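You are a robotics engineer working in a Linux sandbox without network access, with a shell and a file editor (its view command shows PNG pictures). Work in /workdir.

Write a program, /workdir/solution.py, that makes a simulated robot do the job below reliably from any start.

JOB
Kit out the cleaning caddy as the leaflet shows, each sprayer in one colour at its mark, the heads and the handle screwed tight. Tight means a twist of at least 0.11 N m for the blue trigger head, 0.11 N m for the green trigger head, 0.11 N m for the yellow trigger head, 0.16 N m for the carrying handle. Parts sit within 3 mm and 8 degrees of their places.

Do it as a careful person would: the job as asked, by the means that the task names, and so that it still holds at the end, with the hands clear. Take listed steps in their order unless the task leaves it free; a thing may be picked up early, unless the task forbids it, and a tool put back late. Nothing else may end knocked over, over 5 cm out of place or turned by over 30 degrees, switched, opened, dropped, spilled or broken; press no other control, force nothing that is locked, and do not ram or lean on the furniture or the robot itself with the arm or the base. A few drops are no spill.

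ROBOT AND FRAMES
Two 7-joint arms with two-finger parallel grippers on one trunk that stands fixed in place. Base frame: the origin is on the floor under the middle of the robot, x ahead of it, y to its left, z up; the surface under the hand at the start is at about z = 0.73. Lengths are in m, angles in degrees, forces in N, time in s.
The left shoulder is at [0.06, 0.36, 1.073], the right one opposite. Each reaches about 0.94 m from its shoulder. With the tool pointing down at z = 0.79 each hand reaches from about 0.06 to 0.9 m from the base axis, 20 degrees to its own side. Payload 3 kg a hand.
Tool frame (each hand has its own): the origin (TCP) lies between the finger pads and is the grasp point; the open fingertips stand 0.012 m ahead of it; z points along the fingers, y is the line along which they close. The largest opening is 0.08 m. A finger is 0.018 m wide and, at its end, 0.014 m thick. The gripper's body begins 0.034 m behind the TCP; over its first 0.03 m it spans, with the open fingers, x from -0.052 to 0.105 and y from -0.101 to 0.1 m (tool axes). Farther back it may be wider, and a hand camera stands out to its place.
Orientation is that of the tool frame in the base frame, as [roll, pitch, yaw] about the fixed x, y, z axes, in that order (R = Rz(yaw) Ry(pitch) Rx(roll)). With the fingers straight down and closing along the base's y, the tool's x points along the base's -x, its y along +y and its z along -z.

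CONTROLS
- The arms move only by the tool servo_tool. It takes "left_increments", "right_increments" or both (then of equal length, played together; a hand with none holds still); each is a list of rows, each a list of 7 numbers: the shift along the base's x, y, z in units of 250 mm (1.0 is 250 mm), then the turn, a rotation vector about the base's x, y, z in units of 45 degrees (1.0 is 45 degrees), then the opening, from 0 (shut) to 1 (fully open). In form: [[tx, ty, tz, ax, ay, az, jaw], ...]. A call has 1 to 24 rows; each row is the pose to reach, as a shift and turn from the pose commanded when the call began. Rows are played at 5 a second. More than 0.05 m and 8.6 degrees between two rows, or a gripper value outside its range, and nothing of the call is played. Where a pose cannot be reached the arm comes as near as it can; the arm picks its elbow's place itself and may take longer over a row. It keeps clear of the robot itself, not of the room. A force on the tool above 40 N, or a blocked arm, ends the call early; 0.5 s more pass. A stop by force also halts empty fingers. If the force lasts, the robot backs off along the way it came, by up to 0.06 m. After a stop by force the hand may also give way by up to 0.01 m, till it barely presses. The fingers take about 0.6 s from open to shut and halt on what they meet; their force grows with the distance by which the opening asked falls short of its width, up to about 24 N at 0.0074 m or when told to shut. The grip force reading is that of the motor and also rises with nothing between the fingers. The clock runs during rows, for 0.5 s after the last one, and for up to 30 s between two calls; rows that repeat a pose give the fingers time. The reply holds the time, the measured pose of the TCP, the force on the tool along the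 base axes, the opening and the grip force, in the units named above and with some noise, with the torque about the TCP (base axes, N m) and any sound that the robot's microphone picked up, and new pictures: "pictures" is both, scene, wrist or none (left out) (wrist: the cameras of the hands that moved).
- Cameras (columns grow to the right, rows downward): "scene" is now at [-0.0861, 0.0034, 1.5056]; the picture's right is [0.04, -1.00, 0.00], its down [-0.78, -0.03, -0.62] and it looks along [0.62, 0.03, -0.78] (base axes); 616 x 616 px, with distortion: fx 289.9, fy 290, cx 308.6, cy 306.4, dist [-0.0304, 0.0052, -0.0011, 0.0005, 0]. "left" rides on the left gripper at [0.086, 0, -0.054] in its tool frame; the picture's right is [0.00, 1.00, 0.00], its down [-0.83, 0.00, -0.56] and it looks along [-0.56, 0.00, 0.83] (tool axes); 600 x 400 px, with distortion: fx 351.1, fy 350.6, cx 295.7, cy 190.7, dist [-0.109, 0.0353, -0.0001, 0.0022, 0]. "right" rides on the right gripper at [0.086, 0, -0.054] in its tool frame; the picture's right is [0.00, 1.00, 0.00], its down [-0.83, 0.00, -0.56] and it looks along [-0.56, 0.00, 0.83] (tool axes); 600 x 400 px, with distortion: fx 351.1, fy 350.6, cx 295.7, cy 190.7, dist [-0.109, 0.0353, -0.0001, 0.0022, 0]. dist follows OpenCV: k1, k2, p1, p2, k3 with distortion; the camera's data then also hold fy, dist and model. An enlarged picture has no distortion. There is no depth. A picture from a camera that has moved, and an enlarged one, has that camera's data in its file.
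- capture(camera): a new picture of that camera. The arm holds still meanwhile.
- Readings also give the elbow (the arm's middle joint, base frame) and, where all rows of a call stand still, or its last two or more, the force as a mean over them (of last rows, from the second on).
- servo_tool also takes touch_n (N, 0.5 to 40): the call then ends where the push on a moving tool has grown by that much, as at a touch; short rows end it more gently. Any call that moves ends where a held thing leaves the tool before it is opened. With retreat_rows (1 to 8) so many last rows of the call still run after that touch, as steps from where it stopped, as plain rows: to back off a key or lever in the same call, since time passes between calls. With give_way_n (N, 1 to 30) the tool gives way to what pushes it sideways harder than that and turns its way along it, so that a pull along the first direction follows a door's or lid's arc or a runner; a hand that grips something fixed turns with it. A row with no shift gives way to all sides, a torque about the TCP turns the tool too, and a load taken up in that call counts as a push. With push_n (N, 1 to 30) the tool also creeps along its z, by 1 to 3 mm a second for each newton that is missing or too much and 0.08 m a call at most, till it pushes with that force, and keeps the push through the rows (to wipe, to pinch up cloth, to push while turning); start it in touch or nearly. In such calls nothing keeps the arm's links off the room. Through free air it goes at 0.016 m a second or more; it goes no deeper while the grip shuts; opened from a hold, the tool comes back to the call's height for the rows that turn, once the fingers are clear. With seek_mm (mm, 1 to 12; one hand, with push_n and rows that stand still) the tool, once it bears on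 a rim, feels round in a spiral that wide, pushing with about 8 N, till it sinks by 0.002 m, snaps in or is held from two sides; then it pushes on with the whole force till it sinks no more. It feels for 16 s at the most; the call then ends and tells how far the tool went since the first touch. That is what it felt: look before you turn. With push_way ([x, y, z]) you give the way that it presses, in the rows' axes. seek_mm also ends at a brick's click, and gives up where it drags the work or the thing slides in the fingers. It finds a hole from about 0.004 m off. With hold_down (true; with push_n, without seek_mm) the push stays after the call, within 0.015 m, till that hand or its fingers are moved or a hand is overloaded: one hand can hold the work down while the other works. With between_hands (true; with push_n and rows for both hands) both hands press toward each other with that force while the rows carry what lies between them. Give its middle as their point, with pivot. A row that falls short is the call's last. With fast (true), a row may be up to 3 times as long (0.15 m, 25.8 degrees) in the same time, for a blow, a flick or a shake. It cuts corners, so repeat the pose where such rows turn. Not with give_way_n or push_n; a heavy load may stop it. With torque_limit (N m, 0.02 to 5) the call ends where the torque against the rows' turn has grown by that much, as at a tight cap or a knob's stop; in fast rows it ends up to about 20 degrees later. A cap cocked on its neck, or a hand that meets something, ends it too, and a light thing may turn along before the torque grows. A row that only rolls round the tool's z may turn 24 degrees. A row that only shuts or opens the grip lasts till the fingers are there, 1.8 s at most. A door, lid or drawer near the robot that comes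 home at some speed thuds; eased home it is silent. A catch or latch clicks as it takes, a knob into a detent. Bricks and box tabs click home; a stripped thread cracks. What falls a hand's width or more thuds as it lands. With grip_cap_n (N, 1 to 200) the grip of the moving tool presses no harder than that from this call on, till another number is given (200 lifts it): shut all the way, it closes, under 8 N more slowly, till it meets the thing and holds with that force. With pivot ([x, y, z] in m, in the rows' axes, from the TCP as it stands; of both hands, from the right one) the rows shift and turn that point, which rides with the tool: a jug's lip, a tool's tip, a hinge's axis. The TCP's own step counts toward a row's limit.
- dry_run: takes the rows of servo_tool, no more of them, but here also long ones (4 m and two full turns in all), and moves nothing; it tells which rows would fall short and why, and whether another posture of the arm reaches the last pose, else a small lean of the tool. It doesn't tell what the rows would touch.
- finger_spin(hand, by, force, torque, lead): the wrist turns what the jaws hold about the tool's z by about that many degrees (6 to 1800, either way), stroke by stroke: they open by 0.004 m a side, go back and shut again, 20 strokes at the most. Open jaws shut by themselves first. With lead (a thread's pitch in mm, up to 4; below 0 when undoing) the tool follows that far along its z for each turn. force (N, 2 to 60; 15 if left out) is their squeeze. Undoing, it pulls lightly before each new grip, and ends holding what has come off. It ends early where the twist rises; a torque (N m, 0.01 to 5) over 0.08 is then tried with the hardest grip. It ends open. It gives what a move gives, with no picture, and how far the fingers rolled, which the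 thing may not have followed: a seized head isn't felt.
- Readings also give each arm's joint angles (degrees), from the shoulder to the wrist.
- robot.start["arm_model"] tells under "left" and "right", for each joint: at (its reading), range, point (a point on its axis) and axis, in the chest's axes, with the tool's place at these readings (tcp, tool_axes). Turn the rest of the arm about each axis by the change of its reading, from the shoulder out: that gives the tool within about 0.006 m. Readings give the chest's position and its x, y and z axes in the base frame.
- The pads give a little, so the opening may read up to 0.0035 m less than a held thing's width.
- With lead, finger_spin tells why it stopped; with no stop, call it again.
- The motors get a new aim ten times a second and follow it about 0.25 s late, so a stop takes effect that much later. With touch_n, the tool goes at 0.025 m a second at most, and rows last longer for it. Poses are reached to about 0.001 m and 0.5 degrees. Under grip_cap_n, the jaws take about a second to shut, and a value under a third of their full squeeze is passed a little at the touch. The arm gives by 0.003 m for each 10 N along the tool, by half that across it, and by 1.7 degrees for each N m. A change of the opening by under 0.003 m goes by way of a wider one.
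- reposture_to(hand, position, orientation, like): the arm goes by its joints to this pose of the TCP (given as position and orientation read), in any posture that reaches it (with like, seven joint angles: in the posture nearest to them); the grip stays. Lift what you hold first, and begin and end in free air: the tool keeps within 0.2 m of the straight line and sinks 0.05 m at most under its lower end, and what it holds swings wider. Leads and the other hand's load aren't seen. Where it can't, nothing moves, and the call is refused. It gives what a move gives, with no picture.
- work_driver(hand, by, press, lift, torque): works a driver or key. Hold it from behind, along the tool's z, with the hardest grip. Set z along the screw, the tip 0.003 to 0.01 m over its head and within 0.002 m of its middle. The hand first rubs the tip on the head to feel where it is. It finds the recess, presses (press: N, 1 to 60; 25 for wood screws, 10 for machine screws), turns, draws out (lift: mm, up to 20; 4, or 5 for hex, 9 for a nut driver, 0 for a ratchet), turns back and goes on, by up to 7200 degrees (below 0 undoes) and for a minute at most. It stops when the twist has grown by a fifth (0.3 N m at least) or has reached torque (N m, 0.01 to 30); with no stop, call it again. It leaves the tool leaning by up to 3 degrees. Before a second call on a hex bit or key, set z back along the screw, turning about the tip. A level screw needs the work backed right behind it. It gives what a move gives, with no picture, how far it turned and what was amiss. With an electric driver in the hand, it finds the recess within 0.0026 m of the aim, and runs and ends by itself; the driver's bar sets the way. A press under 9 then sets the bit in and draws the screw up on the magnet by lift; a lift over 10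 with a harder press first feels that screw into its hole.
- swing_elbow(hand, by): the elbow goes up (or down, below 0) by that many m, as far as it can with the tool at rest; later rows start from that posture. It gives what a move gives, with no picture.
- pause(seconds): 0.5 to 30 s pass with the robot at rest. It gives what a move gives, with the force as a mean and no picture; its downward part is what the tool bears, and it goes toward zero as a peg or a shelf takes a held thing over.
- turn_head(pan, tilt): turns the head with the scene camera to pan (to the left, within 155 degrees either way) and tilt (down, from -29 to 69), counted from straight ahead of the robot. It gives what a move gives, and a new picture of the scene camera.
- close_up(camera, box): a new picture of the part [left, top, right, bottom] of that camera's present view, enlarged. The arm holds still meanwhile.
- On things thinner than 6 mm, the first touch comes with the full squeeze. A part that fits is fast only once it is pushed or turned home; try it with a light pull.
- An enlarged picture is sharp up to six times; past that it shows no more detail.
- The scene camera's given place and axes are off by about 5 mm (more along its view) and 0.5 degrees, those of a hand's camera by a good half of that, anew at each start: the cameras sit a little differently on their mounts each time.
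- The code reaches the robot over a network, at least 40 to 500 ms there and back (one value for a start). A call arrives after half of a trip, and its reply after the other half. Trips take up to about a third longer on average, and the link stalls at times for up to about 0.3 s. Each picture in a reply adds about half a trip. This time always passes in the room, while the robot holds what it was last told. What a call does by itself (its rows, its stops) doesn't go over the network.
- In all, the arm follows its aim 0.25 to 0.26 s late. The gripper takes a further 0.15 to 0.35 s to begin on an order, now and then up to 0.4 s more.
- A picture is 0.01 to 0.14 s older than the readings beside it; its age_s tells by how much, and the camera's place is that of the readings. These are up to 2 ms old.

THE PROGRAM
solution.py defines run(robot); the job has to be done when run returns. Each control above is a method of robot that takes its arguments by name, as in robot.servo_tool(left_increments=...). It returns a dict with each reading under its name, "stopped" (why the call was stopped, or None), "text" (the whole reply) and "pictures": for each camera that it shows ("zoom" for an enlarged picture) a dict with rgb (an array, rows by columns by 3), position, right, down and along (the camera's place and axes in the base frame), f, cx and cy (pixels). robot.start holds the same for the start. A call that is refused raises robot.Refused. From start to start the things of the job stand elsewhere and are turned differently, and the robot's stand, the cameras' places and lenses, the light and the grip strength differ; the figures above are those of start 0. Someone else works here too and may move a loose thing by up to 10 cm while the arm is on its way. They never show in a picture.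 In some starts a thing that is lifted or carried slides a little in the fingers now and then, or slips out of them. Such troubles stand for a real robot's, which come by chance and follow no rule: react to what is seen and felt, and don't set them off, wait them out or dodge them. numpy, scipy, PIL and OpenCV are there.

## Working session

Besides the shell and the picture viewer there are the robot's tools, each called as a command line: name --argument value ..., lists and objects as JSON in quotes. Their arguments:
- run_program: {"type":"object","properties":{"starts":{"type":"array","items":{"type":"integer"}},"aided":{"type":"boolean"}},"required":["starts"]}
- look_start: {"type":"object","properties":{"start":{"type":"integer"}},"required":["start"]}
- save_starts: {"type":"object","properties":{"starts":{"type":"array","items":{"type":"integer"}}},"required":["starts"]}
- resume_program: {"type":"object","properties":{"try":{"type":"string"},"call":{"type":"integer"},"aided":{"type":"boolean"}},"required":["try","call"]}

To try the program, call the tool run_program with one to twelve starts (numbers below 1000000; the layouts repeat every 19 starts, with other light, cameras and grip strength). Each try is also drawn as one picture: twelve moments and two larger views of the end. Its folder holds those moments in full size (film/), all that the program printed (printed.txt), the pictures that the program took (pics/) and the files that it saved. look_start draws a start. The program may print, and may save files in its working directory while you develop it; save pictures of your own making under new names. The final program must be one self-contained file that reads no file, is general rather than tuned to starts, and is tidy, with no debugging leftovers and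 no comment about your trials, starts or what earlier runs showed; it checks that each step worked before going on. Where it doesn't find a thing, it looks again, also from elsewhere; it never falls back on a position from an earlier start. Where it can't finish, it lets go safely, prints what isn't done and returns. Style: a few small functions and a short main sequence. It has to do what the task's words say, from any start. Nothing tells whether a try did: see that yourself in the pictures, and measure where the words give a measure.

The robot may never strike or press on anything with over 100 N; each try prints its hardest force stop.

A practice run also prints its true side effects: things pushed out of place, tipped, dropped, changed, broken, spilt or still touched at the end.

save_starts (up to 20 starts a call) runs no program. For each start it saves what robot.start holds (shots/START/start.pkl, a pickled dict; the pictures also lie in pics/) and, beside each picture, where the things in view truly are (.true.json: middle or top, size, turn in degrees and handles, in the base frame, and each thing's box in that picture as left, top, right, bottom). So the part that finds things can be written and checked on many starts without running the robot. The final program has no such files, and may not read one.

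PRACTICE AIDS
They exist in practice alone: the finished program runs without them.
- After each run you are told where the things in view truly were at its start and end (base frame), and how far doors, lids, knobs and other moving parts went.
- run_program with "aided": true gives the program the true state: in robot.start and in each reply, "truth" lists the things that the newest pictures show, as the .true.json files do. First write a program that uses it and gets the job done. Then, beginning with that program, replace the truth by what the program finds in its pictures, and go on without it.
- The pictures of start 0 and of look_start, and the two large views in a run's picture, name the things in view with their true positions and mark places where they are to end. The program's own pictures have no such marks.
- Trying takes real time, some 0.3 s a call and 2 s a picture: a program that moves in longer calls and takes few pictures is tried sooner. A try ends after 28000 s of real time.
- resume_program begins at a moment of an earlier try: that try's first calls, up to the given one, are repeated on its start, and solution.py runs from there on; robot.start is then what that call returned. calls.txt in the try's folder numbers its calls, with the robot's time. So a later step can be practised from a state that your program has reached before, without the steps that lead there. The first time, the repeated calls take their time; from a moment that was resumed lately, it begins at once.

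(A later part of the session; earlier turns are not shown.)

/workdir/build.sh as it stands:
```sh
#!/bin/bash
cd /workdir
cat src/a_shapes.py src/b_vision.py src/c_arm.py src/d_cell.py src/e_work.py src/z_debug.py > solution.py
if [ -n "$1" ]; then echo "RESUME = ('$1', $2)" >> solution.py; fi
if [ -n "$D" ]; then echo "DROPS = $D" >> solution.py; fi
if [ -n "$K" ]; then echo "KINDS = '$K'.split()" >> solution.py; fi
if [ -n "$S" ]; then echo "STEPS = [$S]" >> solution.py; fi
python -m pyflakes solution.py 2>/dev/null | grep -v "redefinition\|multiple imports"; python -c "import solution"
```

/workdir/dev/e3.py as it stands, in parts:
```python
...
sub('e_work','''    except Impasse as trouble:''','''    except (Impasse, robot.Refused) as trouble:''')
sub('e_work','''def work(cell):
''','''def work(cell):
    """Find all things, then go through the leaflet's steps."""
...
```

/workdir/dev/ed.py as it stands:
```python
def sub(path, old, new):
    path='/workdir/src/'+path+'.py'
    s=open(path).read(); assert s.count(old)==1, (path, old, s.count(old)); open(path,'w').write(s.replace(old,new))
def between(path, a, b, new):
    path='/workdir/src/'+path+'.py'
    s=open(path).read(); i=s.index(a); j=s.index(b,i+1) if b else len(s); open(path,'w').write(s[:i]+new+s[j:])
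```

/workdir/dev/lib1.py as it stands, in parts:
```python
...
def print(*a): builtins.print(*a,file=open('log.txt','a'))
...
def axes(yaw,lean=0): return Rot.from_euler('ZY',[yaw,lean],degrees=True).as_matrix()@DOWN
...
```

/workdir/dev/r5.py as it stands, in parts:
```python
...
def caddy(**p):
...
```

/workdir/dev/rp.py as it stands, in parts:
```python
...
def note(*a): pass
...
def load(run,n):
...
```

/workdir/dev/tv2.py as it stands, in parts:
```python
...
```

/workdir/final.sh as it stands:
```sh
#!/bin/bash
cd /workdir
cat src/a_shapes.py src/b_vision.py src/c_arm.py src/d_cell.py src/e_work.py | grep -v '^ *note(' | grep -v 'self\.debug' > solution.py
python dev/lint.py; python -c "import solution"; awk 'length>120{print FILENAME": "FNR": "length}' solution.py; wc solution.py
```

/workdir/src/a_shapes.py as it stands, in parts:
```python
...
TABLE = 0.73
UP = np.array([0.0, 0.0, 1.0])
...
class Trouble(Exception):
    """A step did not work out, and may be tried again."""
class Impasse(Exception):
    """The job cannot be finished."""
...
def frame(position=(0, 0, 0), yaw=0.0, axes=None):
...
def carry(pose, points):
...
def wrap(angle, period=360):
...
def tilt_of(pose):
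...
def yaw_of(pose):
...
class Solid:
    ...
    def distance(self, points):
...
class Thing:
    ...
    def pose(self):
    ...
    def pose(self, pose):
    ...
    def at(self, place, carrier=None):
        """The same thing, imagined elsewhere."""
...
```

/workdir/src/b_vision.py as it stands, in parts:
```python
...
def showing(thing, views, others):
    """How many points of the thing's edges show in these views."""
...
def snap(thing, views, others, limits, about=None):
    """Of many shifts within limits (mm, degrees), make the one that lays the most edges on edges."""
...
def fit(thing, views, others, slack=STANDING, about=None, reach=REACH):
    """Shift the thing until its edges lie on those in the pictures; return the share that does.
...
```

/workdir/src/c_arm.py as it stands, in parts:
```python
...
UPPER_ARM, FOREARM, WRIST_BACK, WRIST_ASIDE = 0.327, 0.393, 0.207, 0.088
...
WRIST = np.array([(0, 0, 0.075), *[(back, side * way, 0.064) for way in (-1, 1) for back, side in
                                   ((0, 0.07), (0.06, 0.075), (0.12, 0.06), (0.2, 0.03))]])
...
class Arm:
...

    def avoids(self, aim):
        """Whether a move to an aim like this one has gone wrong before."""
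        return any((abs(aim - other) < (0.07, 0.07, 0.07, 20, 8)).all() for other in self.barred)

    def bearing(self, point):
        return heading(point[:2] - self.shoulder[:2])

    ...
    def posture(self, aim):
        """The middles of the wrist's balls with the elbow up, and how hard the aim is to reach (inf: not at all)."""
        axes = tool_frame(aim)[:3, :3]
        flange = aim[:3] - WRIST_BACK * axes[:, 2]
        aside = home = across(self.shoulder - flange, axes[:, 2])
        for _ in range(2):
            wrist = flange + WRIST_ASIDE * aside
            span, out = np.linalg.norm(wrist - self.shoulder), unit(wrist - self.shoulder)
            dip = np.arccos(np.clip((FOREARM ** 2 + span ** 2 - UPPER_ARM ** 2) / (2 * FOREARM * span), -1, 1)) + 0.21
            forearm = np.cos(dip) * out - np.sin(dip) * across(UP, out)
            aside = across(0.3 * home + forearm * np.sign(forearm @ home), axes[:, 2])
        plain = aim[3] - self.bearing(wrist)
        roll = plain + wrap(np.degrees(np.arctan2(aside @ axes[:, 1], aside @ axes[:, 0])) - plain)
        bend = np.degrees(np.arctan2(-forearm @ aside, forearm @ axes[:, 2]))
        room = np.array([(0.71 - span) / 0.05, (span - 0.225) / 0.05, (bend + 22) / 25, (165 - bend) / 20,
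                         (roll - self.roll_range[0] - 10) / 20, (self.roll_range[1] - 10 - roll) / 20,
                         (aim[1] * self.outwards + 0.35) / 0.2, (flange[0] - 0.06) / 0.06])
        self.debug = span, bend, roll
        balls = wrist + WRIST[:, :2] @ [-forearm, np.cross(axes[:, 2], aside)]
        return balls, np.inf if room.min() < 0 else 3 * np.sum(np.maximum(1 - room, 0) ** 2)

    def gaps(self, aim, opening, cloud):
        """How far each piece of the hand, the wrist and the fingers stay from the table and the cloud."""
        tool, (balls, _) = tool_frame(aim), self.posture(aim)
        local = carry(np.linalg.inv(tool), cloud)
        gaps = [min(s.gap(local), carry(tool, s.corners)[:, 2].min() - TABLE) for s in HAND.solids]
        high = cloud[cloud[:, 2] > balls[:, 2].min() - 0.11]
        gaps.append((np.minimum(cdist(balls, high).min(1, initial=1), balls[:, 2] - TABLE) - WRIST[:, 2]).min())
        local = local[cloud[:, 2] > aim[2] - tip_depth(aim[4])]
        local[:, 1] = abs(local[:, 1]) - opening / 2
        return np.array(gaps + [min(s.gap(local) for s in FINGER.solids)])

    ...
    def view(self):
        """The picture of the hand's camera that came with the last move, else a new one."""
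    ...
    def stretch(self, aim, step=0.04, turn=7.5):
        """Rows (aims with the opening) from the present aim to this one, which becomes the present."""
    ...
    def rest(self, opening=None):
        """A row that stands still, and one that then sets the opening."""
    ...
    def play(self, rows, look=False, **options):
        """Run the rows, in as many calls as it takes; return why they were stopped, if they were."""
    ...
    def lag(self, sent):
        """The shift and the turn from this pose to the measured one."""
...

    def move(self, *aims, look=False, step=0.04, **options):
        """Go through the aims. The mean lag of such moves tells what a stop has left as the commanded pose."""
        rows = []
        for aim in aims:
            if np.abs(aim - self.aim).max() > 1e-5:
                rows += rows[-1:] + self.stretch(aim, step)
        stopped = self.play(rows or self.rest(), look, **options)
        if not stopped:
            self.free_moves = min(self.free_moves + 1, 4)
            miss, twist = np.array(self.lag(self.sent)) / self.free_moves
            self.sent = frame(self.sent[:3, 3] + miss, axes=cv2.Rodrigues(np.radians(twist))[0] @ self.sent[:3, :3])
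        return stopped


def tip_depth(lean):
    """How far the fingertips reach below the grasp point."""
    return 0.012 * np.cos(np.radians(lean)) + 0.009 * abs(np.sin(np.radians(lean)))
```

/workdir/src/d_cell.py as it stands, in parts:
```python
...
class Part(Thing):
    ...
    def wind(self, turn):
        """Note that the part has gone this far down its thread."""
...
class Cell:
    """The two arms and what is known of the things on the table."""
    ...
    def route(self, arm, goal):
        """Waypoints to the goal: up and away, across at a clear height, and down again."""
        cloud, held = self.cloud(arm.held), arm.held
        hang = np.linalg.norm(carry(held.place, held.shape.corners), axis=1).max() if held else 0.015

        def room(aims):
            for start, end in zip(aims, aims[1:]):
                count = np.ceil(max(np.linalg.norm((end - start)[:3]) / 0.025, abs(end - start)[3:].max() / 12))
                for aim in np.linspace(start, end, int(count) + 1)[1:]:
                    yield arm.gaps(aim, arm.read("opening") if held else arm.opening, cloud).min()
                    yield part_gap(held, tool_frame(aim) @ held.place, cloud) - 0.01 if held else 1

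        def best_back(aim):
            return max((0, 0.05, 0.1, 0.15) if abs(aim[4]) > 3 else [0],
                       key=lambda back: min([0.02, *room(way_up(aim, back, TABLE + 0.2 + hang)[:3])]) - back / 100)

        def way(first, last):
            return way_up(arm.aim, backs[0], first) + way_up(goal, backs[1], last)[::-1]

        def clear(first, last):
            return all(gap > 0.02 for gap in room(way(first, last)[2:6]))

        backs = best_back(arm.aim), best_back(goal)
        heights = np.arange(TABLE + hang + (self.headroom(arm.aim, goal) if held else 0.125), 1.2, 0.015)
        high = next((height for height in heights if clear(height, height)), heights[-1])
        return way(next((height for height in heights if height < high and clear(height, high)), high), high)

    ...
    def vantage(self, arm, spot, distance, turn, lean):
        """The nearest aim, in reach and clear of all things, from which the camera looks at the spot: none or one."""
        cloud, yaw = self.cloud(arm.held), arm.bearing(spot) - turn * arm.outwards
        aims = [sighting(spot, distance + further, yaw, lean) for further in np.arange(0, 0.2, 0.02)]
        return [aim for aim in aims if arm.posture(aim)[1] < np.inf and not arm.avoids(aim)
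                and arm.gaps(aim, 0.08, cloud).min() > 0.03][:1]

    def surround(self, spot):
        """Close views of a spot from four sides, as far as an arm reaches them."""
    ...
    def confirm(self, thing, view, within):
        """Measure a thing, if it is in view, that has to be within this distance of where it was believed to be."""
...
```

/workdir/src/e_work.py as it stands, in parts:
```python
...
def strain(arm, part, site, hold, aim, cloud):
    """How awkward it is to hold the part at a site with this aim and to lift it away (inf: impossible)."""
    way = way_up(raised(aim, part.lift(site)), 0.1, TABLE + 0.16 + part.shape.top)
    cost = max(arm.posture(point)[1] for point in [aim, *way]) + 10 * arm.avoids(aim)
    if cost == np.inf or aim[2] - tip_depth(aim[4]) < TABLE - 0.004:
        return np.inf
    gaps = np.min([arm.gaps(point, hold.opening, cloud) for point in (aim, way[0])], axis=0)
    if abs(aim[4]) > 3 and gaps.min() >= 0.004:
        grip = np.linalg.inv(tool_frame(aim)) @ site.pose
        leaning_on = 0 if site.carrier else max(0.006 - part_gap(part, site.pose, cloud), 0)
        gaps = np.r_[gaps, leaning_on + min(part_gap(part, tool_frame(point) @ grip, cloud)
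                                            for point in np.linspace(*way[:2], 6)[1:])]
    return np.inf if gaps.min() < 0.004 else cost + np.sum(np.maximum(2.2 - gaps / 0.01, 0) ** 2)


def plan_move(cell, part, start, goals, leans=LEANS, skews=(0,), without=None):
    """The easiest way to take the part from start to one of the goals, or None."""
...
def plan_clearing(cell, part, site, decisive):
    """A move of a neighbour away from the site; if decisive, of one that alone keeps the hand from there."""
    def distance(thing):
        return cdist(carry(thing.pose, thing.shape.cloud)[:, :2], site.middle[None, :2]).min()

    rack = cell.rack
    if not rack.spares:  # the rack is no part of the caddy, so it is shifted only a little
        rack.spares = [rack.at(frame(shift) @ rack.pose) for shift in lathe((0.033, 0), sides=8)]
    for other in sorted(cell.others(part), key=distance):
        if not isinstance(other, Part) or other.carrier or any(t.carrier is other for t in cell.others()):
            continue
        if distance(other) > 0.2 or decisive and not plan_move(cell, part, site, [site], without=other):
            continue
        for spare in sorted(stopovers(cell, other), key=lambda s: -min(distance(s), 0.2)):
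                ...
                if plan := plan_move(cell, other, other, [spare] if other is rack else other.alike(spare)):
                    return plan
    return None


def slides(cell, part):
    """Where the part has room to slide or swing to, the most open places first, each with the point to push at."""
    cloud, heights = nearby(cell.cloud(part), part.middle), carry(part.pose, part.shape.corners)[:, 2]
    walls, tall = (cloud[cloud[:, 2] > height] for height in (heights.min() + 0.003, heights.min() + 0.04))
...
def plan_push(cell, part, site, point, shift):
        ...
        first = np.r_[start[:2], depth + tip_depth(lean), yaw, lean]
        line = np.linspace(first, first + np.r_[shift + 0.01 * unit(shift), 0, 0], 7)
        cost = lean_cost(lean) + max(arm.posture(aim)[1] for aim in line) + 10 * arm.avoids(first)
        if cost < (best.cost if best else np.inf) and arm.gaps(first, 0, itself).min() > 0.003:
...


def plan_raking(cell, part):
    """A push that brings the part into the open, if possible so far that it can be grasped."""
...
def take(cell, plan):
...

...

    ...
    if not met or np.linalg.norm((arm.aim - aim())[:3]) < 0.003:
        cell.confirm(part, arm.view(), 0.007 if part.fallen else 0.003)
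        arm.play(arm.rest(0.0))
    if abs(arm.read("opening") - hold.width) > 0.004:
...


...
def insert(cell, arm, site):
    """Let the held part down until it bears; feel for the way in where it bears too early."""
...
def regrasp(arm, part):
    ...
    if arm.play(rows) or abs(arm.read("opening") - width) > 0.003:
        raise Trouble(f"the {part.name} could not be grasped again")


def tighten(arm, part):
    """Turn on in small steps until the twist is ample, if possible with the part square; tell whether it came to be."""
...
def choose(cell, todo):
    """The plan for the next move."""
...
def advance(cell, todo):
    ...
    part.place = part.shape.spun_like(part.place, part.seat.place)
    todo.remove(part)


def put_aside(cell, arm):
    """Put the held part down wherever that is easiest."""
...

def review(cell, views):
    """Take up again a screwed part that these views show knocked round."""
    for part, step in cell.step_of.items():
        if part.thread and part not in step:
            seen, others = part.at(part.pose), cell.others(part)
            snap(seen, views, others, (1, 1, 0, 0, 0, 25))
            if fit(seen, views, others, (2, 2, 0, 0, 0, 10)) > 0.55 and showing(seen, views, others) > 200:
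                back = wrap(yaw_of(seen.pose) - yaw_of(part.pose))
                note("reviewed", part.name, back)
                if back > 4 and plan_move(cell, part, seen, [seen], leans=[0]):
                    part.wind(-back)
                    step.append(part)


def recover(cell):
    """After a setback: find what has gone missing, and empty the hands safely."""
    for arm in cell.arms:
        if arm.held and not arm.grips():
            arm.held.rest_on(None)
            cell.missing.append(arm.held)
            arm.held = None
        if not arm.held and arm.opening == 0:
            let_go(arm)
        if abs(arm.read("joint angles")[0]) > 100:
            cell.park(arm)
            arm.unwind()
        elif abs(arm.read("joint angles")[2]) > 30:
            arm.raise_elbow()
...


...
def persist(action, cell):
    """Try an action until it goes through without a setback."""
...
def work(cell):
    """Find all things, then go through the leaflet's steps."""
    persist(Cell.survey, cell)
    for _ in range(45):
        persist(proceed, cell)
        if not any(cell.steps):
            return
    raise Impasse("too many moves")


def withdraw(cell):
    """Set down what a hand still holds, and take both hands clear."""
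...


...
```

View /workdir/dev/a.png

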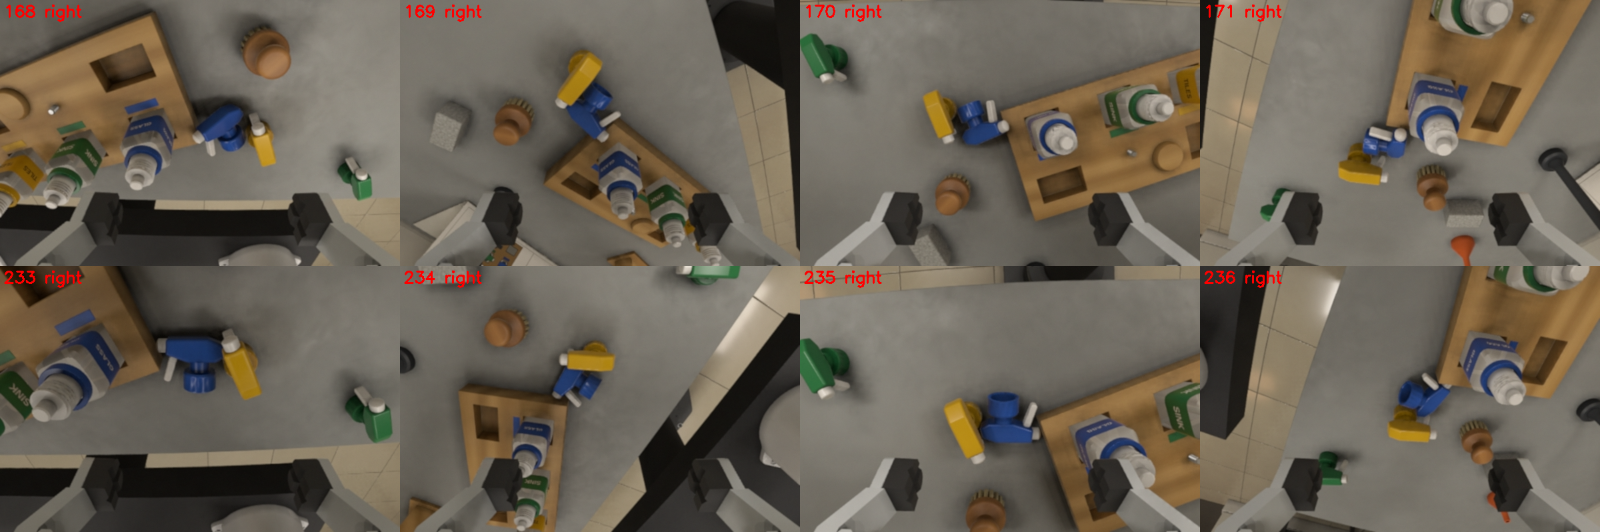

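```bash
cd /workdir; rm -rf src_old4; cp -r src src_old4; cat > dev/e4.py <<'EOF'
import sys; sys.path.insert(0,'/workdir/dev')
from ed import *
# wrist on either side
sub('c_arm','''        balls = wrist + WRIST[:, :2] @ [-forearm, np.cross(axes[:, 2], aside)]
''','''        other = 2 * (aside @ home) * home - aside if forearm @ home > -0.15 else aside  # the wrist may go either way
        balls = np.vstack([flange + WRIST_ASIDE * side + WRIST[:, :2] @ [-forearm, np.cross(axes[:, 2], side)]
                           for side in (aside, other)])
''')
sub('c_arm','''        gaps.append((np.minimum(cdist(balls, high).min(1, initial=1), balls[:, 2] - TABLE) - WRIST[:, 2]).min())
''','''        free = np.minimum(cdist(balls, high).min(1, initial=1), balls[:, 2] - TABLE)
        gaps.append((free.reshape(2, -1) - WRIST[:, 2]).min())
''')
# barring
between('c_arm','''    def avoids(self, aim):''','''    def bearing(''','''    def reluctance(self, aim):
        """What it costs to try an aim, by how often a move to one like it has gone wrong (inf: too often)."""
        count = sum((abs(aim - other) < (0.07, 0.07, 0.07, 20, 8)).all() for other in self.barred)
        return 10 * count if count < 2 else np.inf

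''')
sub('e_work','''for point in [aim, *way]) + 10 * arm.avoids(aim)''','''for point in [aim, *way]) + arm.reluctance(aim)''')
sub('e_work','''for aim in line) + 10 * arm.avoids(first)''','''for aim in line) + arm.reluctance(first)''')
sub('d_cell','''and not arm.avoids(aim)''','''and not arm.reluctance(aim)''')
sub('e_work','''    todo.remove(part)
''','''    todo.remove(part)
    for arm in cell.arms:
        arm.barred.clear()
''')
# drift
between('c_arm','''    def move(self, *aims''','''def tip_depth''','''    def move(self, *aims, look=False, step=0.04, **options):
        """Go through the aims, halting at each."""
        rows = []
        for aim in aims:
            if np.abs(aim - self.aim).max() > 1e-5:
                rows += rows[-1:] + self.stretch(aim, step)
        stopped = self.play(rows or self.rest(), look, **options)
        if not stopped:
            self.reckon()
        return stopped

    def reckon(self):
        """The mean lag of free moves tells what a stop or a push has left as the commanded pose."""
        self.free_moves = min(self.free_moves + 1, 4)
        miss, twist = np.array(self.lag(self.sent)) / self.free_moves
        self.sent = frame(self.sent[:3, 3] + miss, axes=cv2.Rodrigues(np.radians(twist))[0] @ self.sent[:3, :3])


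''')
sub('e_work','''        raise Trouble(f"the {part.name} could not be grasped again")
''','''        raise Trouble(f"the {part.name} could not be grasped again")
    note("regrasp", (arm.pose[:3, 3] - again[:3]) * 1000, arm.lag(arm.sent)[1])
    arm.reckon()
''')
# second look before the grasp
sub('e_work','''        cell.confirm(part, arm.view(), 0.007 if part.fallen else 0.003)
''','''        before = carry(part.pose, hold.point)
        cell.confirm(part, arm.view(), 0.01)
        if abs((carry(part.pose, hold.point) - before) @ arm.pose[:3, 0]) > (0.007 if part.fallen else 0.003):
            raise Trouble(f"the {part.name} is not squarely between the fingers")
''')
# route
sub('d_cell','''        high = next((height for height in heights if clear(height, height)), heights[-1])
''','''        high = next((height for height in heights if clear(height, height)), None)
        high = high or max(heights, key=lambda height: min(room(way(height, height)[2:6])) - height / 50)
''')
# push a neighbour aside
sub('e_work','''                    return plan
    return None


def slides''','''                    return plan
        if other is not rack and distance(other) < 0.045 and (plan := plan_raking(cell, other)):
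            return plan
    return None


def slides''')
# inspection
between('e_work','''def review(cell, views):''','''def recover(''','''def review(cell, views):
    """Take up again a screwed part that these views show turned back, or an accessory that is out of its seat."""
    for part, step in cell.step_of.items():
        if part not in step and (part.thread or step is cell.steps[-1]):
            seen, others = part.at(part.pose), cell.others(part)
            snap(seen, views, others, (1, 1, 0, 0, 0, 40 if part.thread else 0))
            quality = fit(seen, views, others, (2, 2, 0, 0, 0, 10))
            back = wrap(yaw_of(seen.pose) - yaw_of(part.pose))
            note("reviewed", part.name, quality, showing(seen, views, others), back, wrap(yaw_of(seen.pose) - yaw_of(part.seat.pose), part.shape.period or 1))
            if showing(seen, views, others) < 200:
                continue
            if part.thread and quality > 0.55 and back > 4 and plan_move(cell, part, seen, [seen], leans=[0]):
                part.wind(-back)
                step.append(part)
            elif not part.thread and quality < 0.25:
                cell.missing.append(part)
                step.append(part)


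def inspect(cell):
    """Look the finished caddy over from all sides."""
    views = cell.surround(carry(cell.caddy.pose, 0.08 * UP))
    fit(cell.caddy, views, cell.others(cell.caddy))
    review(cell, views)


''')
between('e_work','''def work(cell):''','''def withdraw(''','''def assemble(cell):
    """Go through the leaflet's steps until none is left to do."""
    for _ in range(45):
        if not any(cell.steps):
            return
        persist(proceed, cell)
    raise Impasse("too many moves")


''')
sub('e_work','''        work(cell)
''','''        persist(Cell.survey, cell)
        assemble(cell)
        persist(inspect, cell)
        assemble(cell)
''')
EOF
python dev/e4.py; ./final.sh; ./build.sh; cat dev/plan.sh; cat > dev/t_530.py <<'EOF'
from rp import *
for n in (171,180,236):
    cell=load('034_start530',n+2); import pickle
    F=[f for f in iter_fits('034_start530') if f['n']==n and 'blue trigger' in f['name']] if 0 else None
    cell=load('034_start530',{171:176,180:190,236:245}[n]); t=time.time(); p=cell.by['blue trigger head']; print(p.pose[:3,3],tilt_of(p.pose))
    try: plan=choose(cell,cell.steps[3]); print(n,plan.part.name,plan.hold,plan.pick,plan.place,time.time()-t)
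    except Impasse as e: print(e)
cell=load('034_start536',329); t=time.time(); plan=choose(cell,cell.steps[5]); print(plan.part.name,plan.arm.side,plan.cost,plan.pick,plan.place,time.time()-t)
cell=load('034_start536',322); t=time.time(); plan=choose(cell,cell.steps[5]); print(plan.part.name,plan.arm.side,plan.cost,plan.pick,plan.place,time.time()-t)
cell=load('034_start537',69); arm=cell.arms[0]; cell.by['yellow bottle']; print(arm.aim)
goal=np.array([0.7186,0.3819,0.9027,-41.5,0]); print(np.array(cell.route(arm,goal)))
EOF
cd dev; python t_530.py
```

```text
unused local self squared
unused globals ['run']
attrs ['Refused', 'T', '_replace', 'all', 'any', 'append', 'argmax', 'arm', 'as_matrix', 'as_rotvec', 'astype', 'back', 'capture', 'choice', 'clip', 'close_up', 'cost', 'default_rng', 'depth', 'dirichlet', 'equations', 'extend', 'fromkeys', 'get', 'holds', 'inv', 'item', 'items', 'join', 'max', 'mean', 'merit', 'min', 'more_holds', 'neighbors', 'norm', 'normal', 'part', 'pick', 'point', 'pop', 'quality', 'query', 'ravel', 'remove', 'reposture_to', 'reshape', 'round', 'servo_tool', 'setdefault', 'setter', 'short', 'simplices', 'site', 'skew', 'solve', 'sort', 'start', 'steady', 'sum', 'swing_elbow', 'thing', 'tolist', 'transpose', 'turn', 'twist', 'uniform', 'values', 'width']
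 1986 12080 98392 solution.py
export OMP_NUM_THREADS=1 OPENBLAS_NUM_THREADS=1; (python dev/t_plan.py "${A:-range(0,19,2)}" $1 > dev/o1.txt 2>&1 & python dev/t_plan.py "${B:-range(1,19,2)}" $1 > dev/o2.txt 2>&1; wait); cat dev/o1.txt dev/o2.txt
[ 0.45 -0.25  0.75] 81.60561719407212
171 blue trigger head None [  0.42  -0.24   0.77 100.   -24.  ] [  0.55  -0.24   0.77 100.   -24.  ] 5.7860167026519775
[ 0.4  -0.27  0.75] 100.32519979855957
180 blue trigger head None [  0.38  -0.28   0.77 100.     0.  ] [  0.55  -0.21   0.77 100.     0.  ] 10.648015260696411
[ 0.39 -0.26  0.75] 100.05053457559886
236 yellow trigger head None [  0.37  -0.28   0.78 -60.     0.  ] [  0.47  -0.32   0.78 -60.     0.  ] 30.950210332870483
pumice right 8.63019755811288 [  0.48  -0.2    0.77 154.28   0.  ] [  0.48  -0.2    0.77 184.28   0.  ] 20.210607051849365
pumice right 9.103389765715985 [ 0.61 -0.08  0.77 94.39  0.  ] [  0.48  -0.2    0.77 184.39   0.  ] 20.557106971740723
[ 0.76  0.41  1.15 67.1  23.2 ]
[[  0.76   0.41   1.15  67.1   23.2 ]
 [  0.76   0.41   1.15  67.1   23.2 ]
 [  0.76   0.41   1.15  67.1   23.2 ]
 [  0.76   0.41   1.15  67.1   23.2 ]
 [  0.72   0.38   0.9  -41.5    0.  ]
 [  0.72   0.38   0.9  -41.5    0.  ]
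 [  0.72   0.38   0.9  -41.5    0.  ]
 [  0.72   0.38   0.9  -41.5    0.  ]]
```

```bash
cd /workdir; cat > dev/t_537.py <<'EOF'
from rp import *
cell=load('034_start537',67); arm=cell.arms[0]; print(arm.aim)
goal=np.array([0.7186,0.3819,0.9027,-41.5,0]); R=np.array(cell.route(arm,goal)); print(R)
cloud=cell.cloud()
for z in (0.86,0.9,1.0,1.1,1.15):
    print(z,[ (arm.gaps(np.r_[a[:2],z,a[3:]],0.08,cloud)*1000).round().astype(int).min().item() for a in np.linspace(R[3],R[4],8)],[arm.gaps(np.r_[a[:2],z,a[3:]],0.08,cloud).argmin().item() for a in np.linspace(R[3],R[4],8)])
EOF
cd dev; python t_537.py; cd ..; timeout 560 bash dev/plan.sh | cut -c1-220 | tail -40
```

```text
[ 0.77  0.41  0.79 82.71 24.  ]
[[  0.77   0.41   0.79  82.71  24.  ]
 [  0.77   0.41   0.79  82.71  24.  ]
 [  0.77   0.41   0.87  82.71  24.  ]
 [  0.77   0.41   0.87  82.71  24.  ]
 [  0.72   0.38   0.9  -41.5    0.  ]
 [  0.72   0.38   0.9  -41.5    0.  ]
 [  0.72   0.38   0.9  -41.5    0.  ]
 [  0.72   0.38   0.9  -41.5    0.  ]]
0.86 [35, 21, 24, 35, 35, 35, 35, 35] [0, 0, 0, 0, 0, 0, 0, 0]
0.9 [35, 21, 29, 35, 35, 35, 35, 35] [0, 0, 0, 0, 0, 0, 0, 0]
1.0 [35, 21, 29, 35, 35, 35, 35, 35] [0, 0, 0, 0, 0, 0, 0, 0]
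1.1 [35, 21, 29, 35, 35, 35, 35, 35] [0, 0, 0, 0, 0, 0, 0, 0]
1.15 [35, 32, 33, 35, 35, 35, 35, 35] [0, 0, 0, 0, 0, 0, 0, 0]
0 13s bb:l0 gb:l0 yb:l0 br:l1 gr:l1 yr:l1 t:l0 t:l0 t:l0 bh:r1 gh:r1 yh:r11/34 (yh:l0) han:r0 bru:r4 pum:r7/34 fun:l12/55
2 14s bb:l0 gb:l0 yb:l0 br:l1 gr:l4/24 yr:l1 t:l0 t:l0 t:l0 bh:r4/24 (bh:l0) gh:r2/12 (gh:l0) yh:l4/-12 (yh:l0) han:r1 bru:l2/-12 fun:r12/55 VIA-rac:l0 pum:r7/34
4 14s bb:l0 gb:l0 yb:l1/12 br:l1 gr:l1 yr:l1 t:l0 t:l0 t:l0 gh:r2 yh:l3 VIA-bh:r7/34 bh:l1 han:l0 bru:r2 pum:l8/-34 fun:r12/55
6 19s bb:l0 gb:l0 yb:l0 br:l1 gr:r1 yr:l3/24 t:l0 t:l0 t:l0 bh:r2/12 (bh:l0) gh:r1 yh:l2 han:r1 bru:r2/-12 fun:r8/-44 VIA-pum:r10 pum:l10/34
8 15s bb:l0 gb:l0 yb:l1/12 br:l1 gr:l4 yr:l4/24 t:l0 t:l0 t:l0 gh:r2 yh:r1 bh:l4/24 (bh:l0) han:r0 bru:r2/-12 pum:r7/34 fun:r12/55
10 10s bb:l0 gb:l3/-24 yb:l0 br:l1 gr:l1 yr:l1 t:l0 t:l0 t:l0 bh:r1 gh:r0 yh:r0 han:r0 bru:r2/-12 pum:r6/-34 fun:r8/-44
12 12s bb:l0 gb:l0 yb:l0 br:l1 gr:l1 yr:l1 t:l0 t:l0 t:l0 bh:r0 gh:r0 yh:l0 han:r0 bru:r8 pum:r6/34 fun:r9/-44
14 58s bb:r1 gb:l1/12 yb:l0 br:l1 yr:r1 gr:l5/12 t:l0 t:l0 t:l0 bh:r1 gh:r3/12 (gh:l0) yh:r1 han:r0 bru:r2/-12 VIA-pum:r10 pum:r10/55 VIA-fun:r12 fun:l12/55
16 33s bb:r0 gb:l0 yb:r0 br:l1 gr:l1 yr:r2 t:l0 t:l0 t:l1/-12 bh:r0 gh:r1 yh:r1 han:r1 bru:r2/-12 fun:r11/-44 VIA-pum:r7 pum:l7/34
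18 59s bb:l0 gb:r0 yb:r0 br:l1 gr:r2 yr:r1 t:l0 t:l0 t:l0 bh:l3/12 (bh:l0) yh:r3 gh:r4/24 (gh:l0) han:r0 bru:r2 VIA-pum:r11/12 pum:r10/55 VIA-fun:r12 fun:l12/55
1 31s bb:l1 gb:l2 yb:l1 br:l4/24 gr:l2 yr:l2 t:l1 t:l1 t:l1 bh:r0 gh:r3/12 (gh:r0) yh:r1 han:r0 bru:r2/-12 fun:r8/-44 VIA-pum:r8 pum:l8/34
3 10s bb:l0 gb:l0 yb:l1/12 br:l3/24 gr:l1 yr:l1 t:l0 t:l0 t:l0 bh:l1 gh:r2 yh:r3/-12 (yh:l0) han:r0 bru:l2/-12 pum:r6/34 fun:r13/-44
5 16s bb:l2/12 gb:l1 yb:l0 br:r2 gr:l1 yr:l5/34 t:l0 t:l0 t:l0 gh:r1 yh:l1 bh:l5/-12 (bh:l0) han:r1 bru:r5/24 pum:l8/34 fun:l11/-44
7 29s gb:l0 yb:r0 bb:l5/34 br:l1 gr:l1 yr:l2/12 t:l0 t:l0 t:l0 gh:l3 yh:l3 bh:l7/24 (bh:l0) han:l0 bru:r2/-12 fun:r8/-44 VIA-pum:r9 pum:l6/34
9 12s bb:r1 gb:r1 yb:r0 br:l2 gr:r1 yr:r1 t:l1 t:l1 t:l1 bh:r1 gh:r2 yh:r4/24 (yh:r1) han:r1 bru:r2/-12 pum:r7/34 fun:l13/55
11 11s bb:l0 gb:r0 yb:l0 br:l2/12 gr:r1 yr:r1 t:r0 t:l0 t:l0 gh:r4/24 (gh:r0) yh:l1 bh:r5/-12 (bh:r0) han:r1 bru:r2/-12 pum:r6/-34 fun:r8/-44
13 57s bb:l0 gb:l0 yb:r0 br:l1 gr:l1 yr:r1 t:l0 t:l0 t:l0 yh:r3/12 (yh:l0) gh:l6/-24 (gh:l0) bh:r6/24 (bh:l0) han:r1 bru:r3/-12 VIA-pum:r8/-12 pum:r7/34 VIA-fun:r13 fun:l12/55
15 13s bb:l0 gb:l0 yb:l0 br:l1 gr:r1 yr:l1 t:l0 t:l0 t:l0 gh:r1 yh:r2 bh:l5/-12 (bh:l0) han:r0 bru:l2/-12 pum:r7/34 fun:r12/55
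17 13s bb:l2/24 gb:l0 yb:l0 br:l1 gr:r2 yr:r1 t:l0 t:l0 t:l0 bh:r1 gh:r2/12 (gh:l0) yh:l2 han:r1 bru:r3/-12 pum:r7/34 fun:r10/-44
```

```bash
cd /workdir; ./build.sh; tail -2 solution.py; grep -c "def inspect\|def reckon\|def reluctance" solution.py
```

```text
Cell.travel = _travel2
KINDS = ["bottle", "ring", "tube", "head", "handle", "brush", "pumice", "funnel"]
3
```

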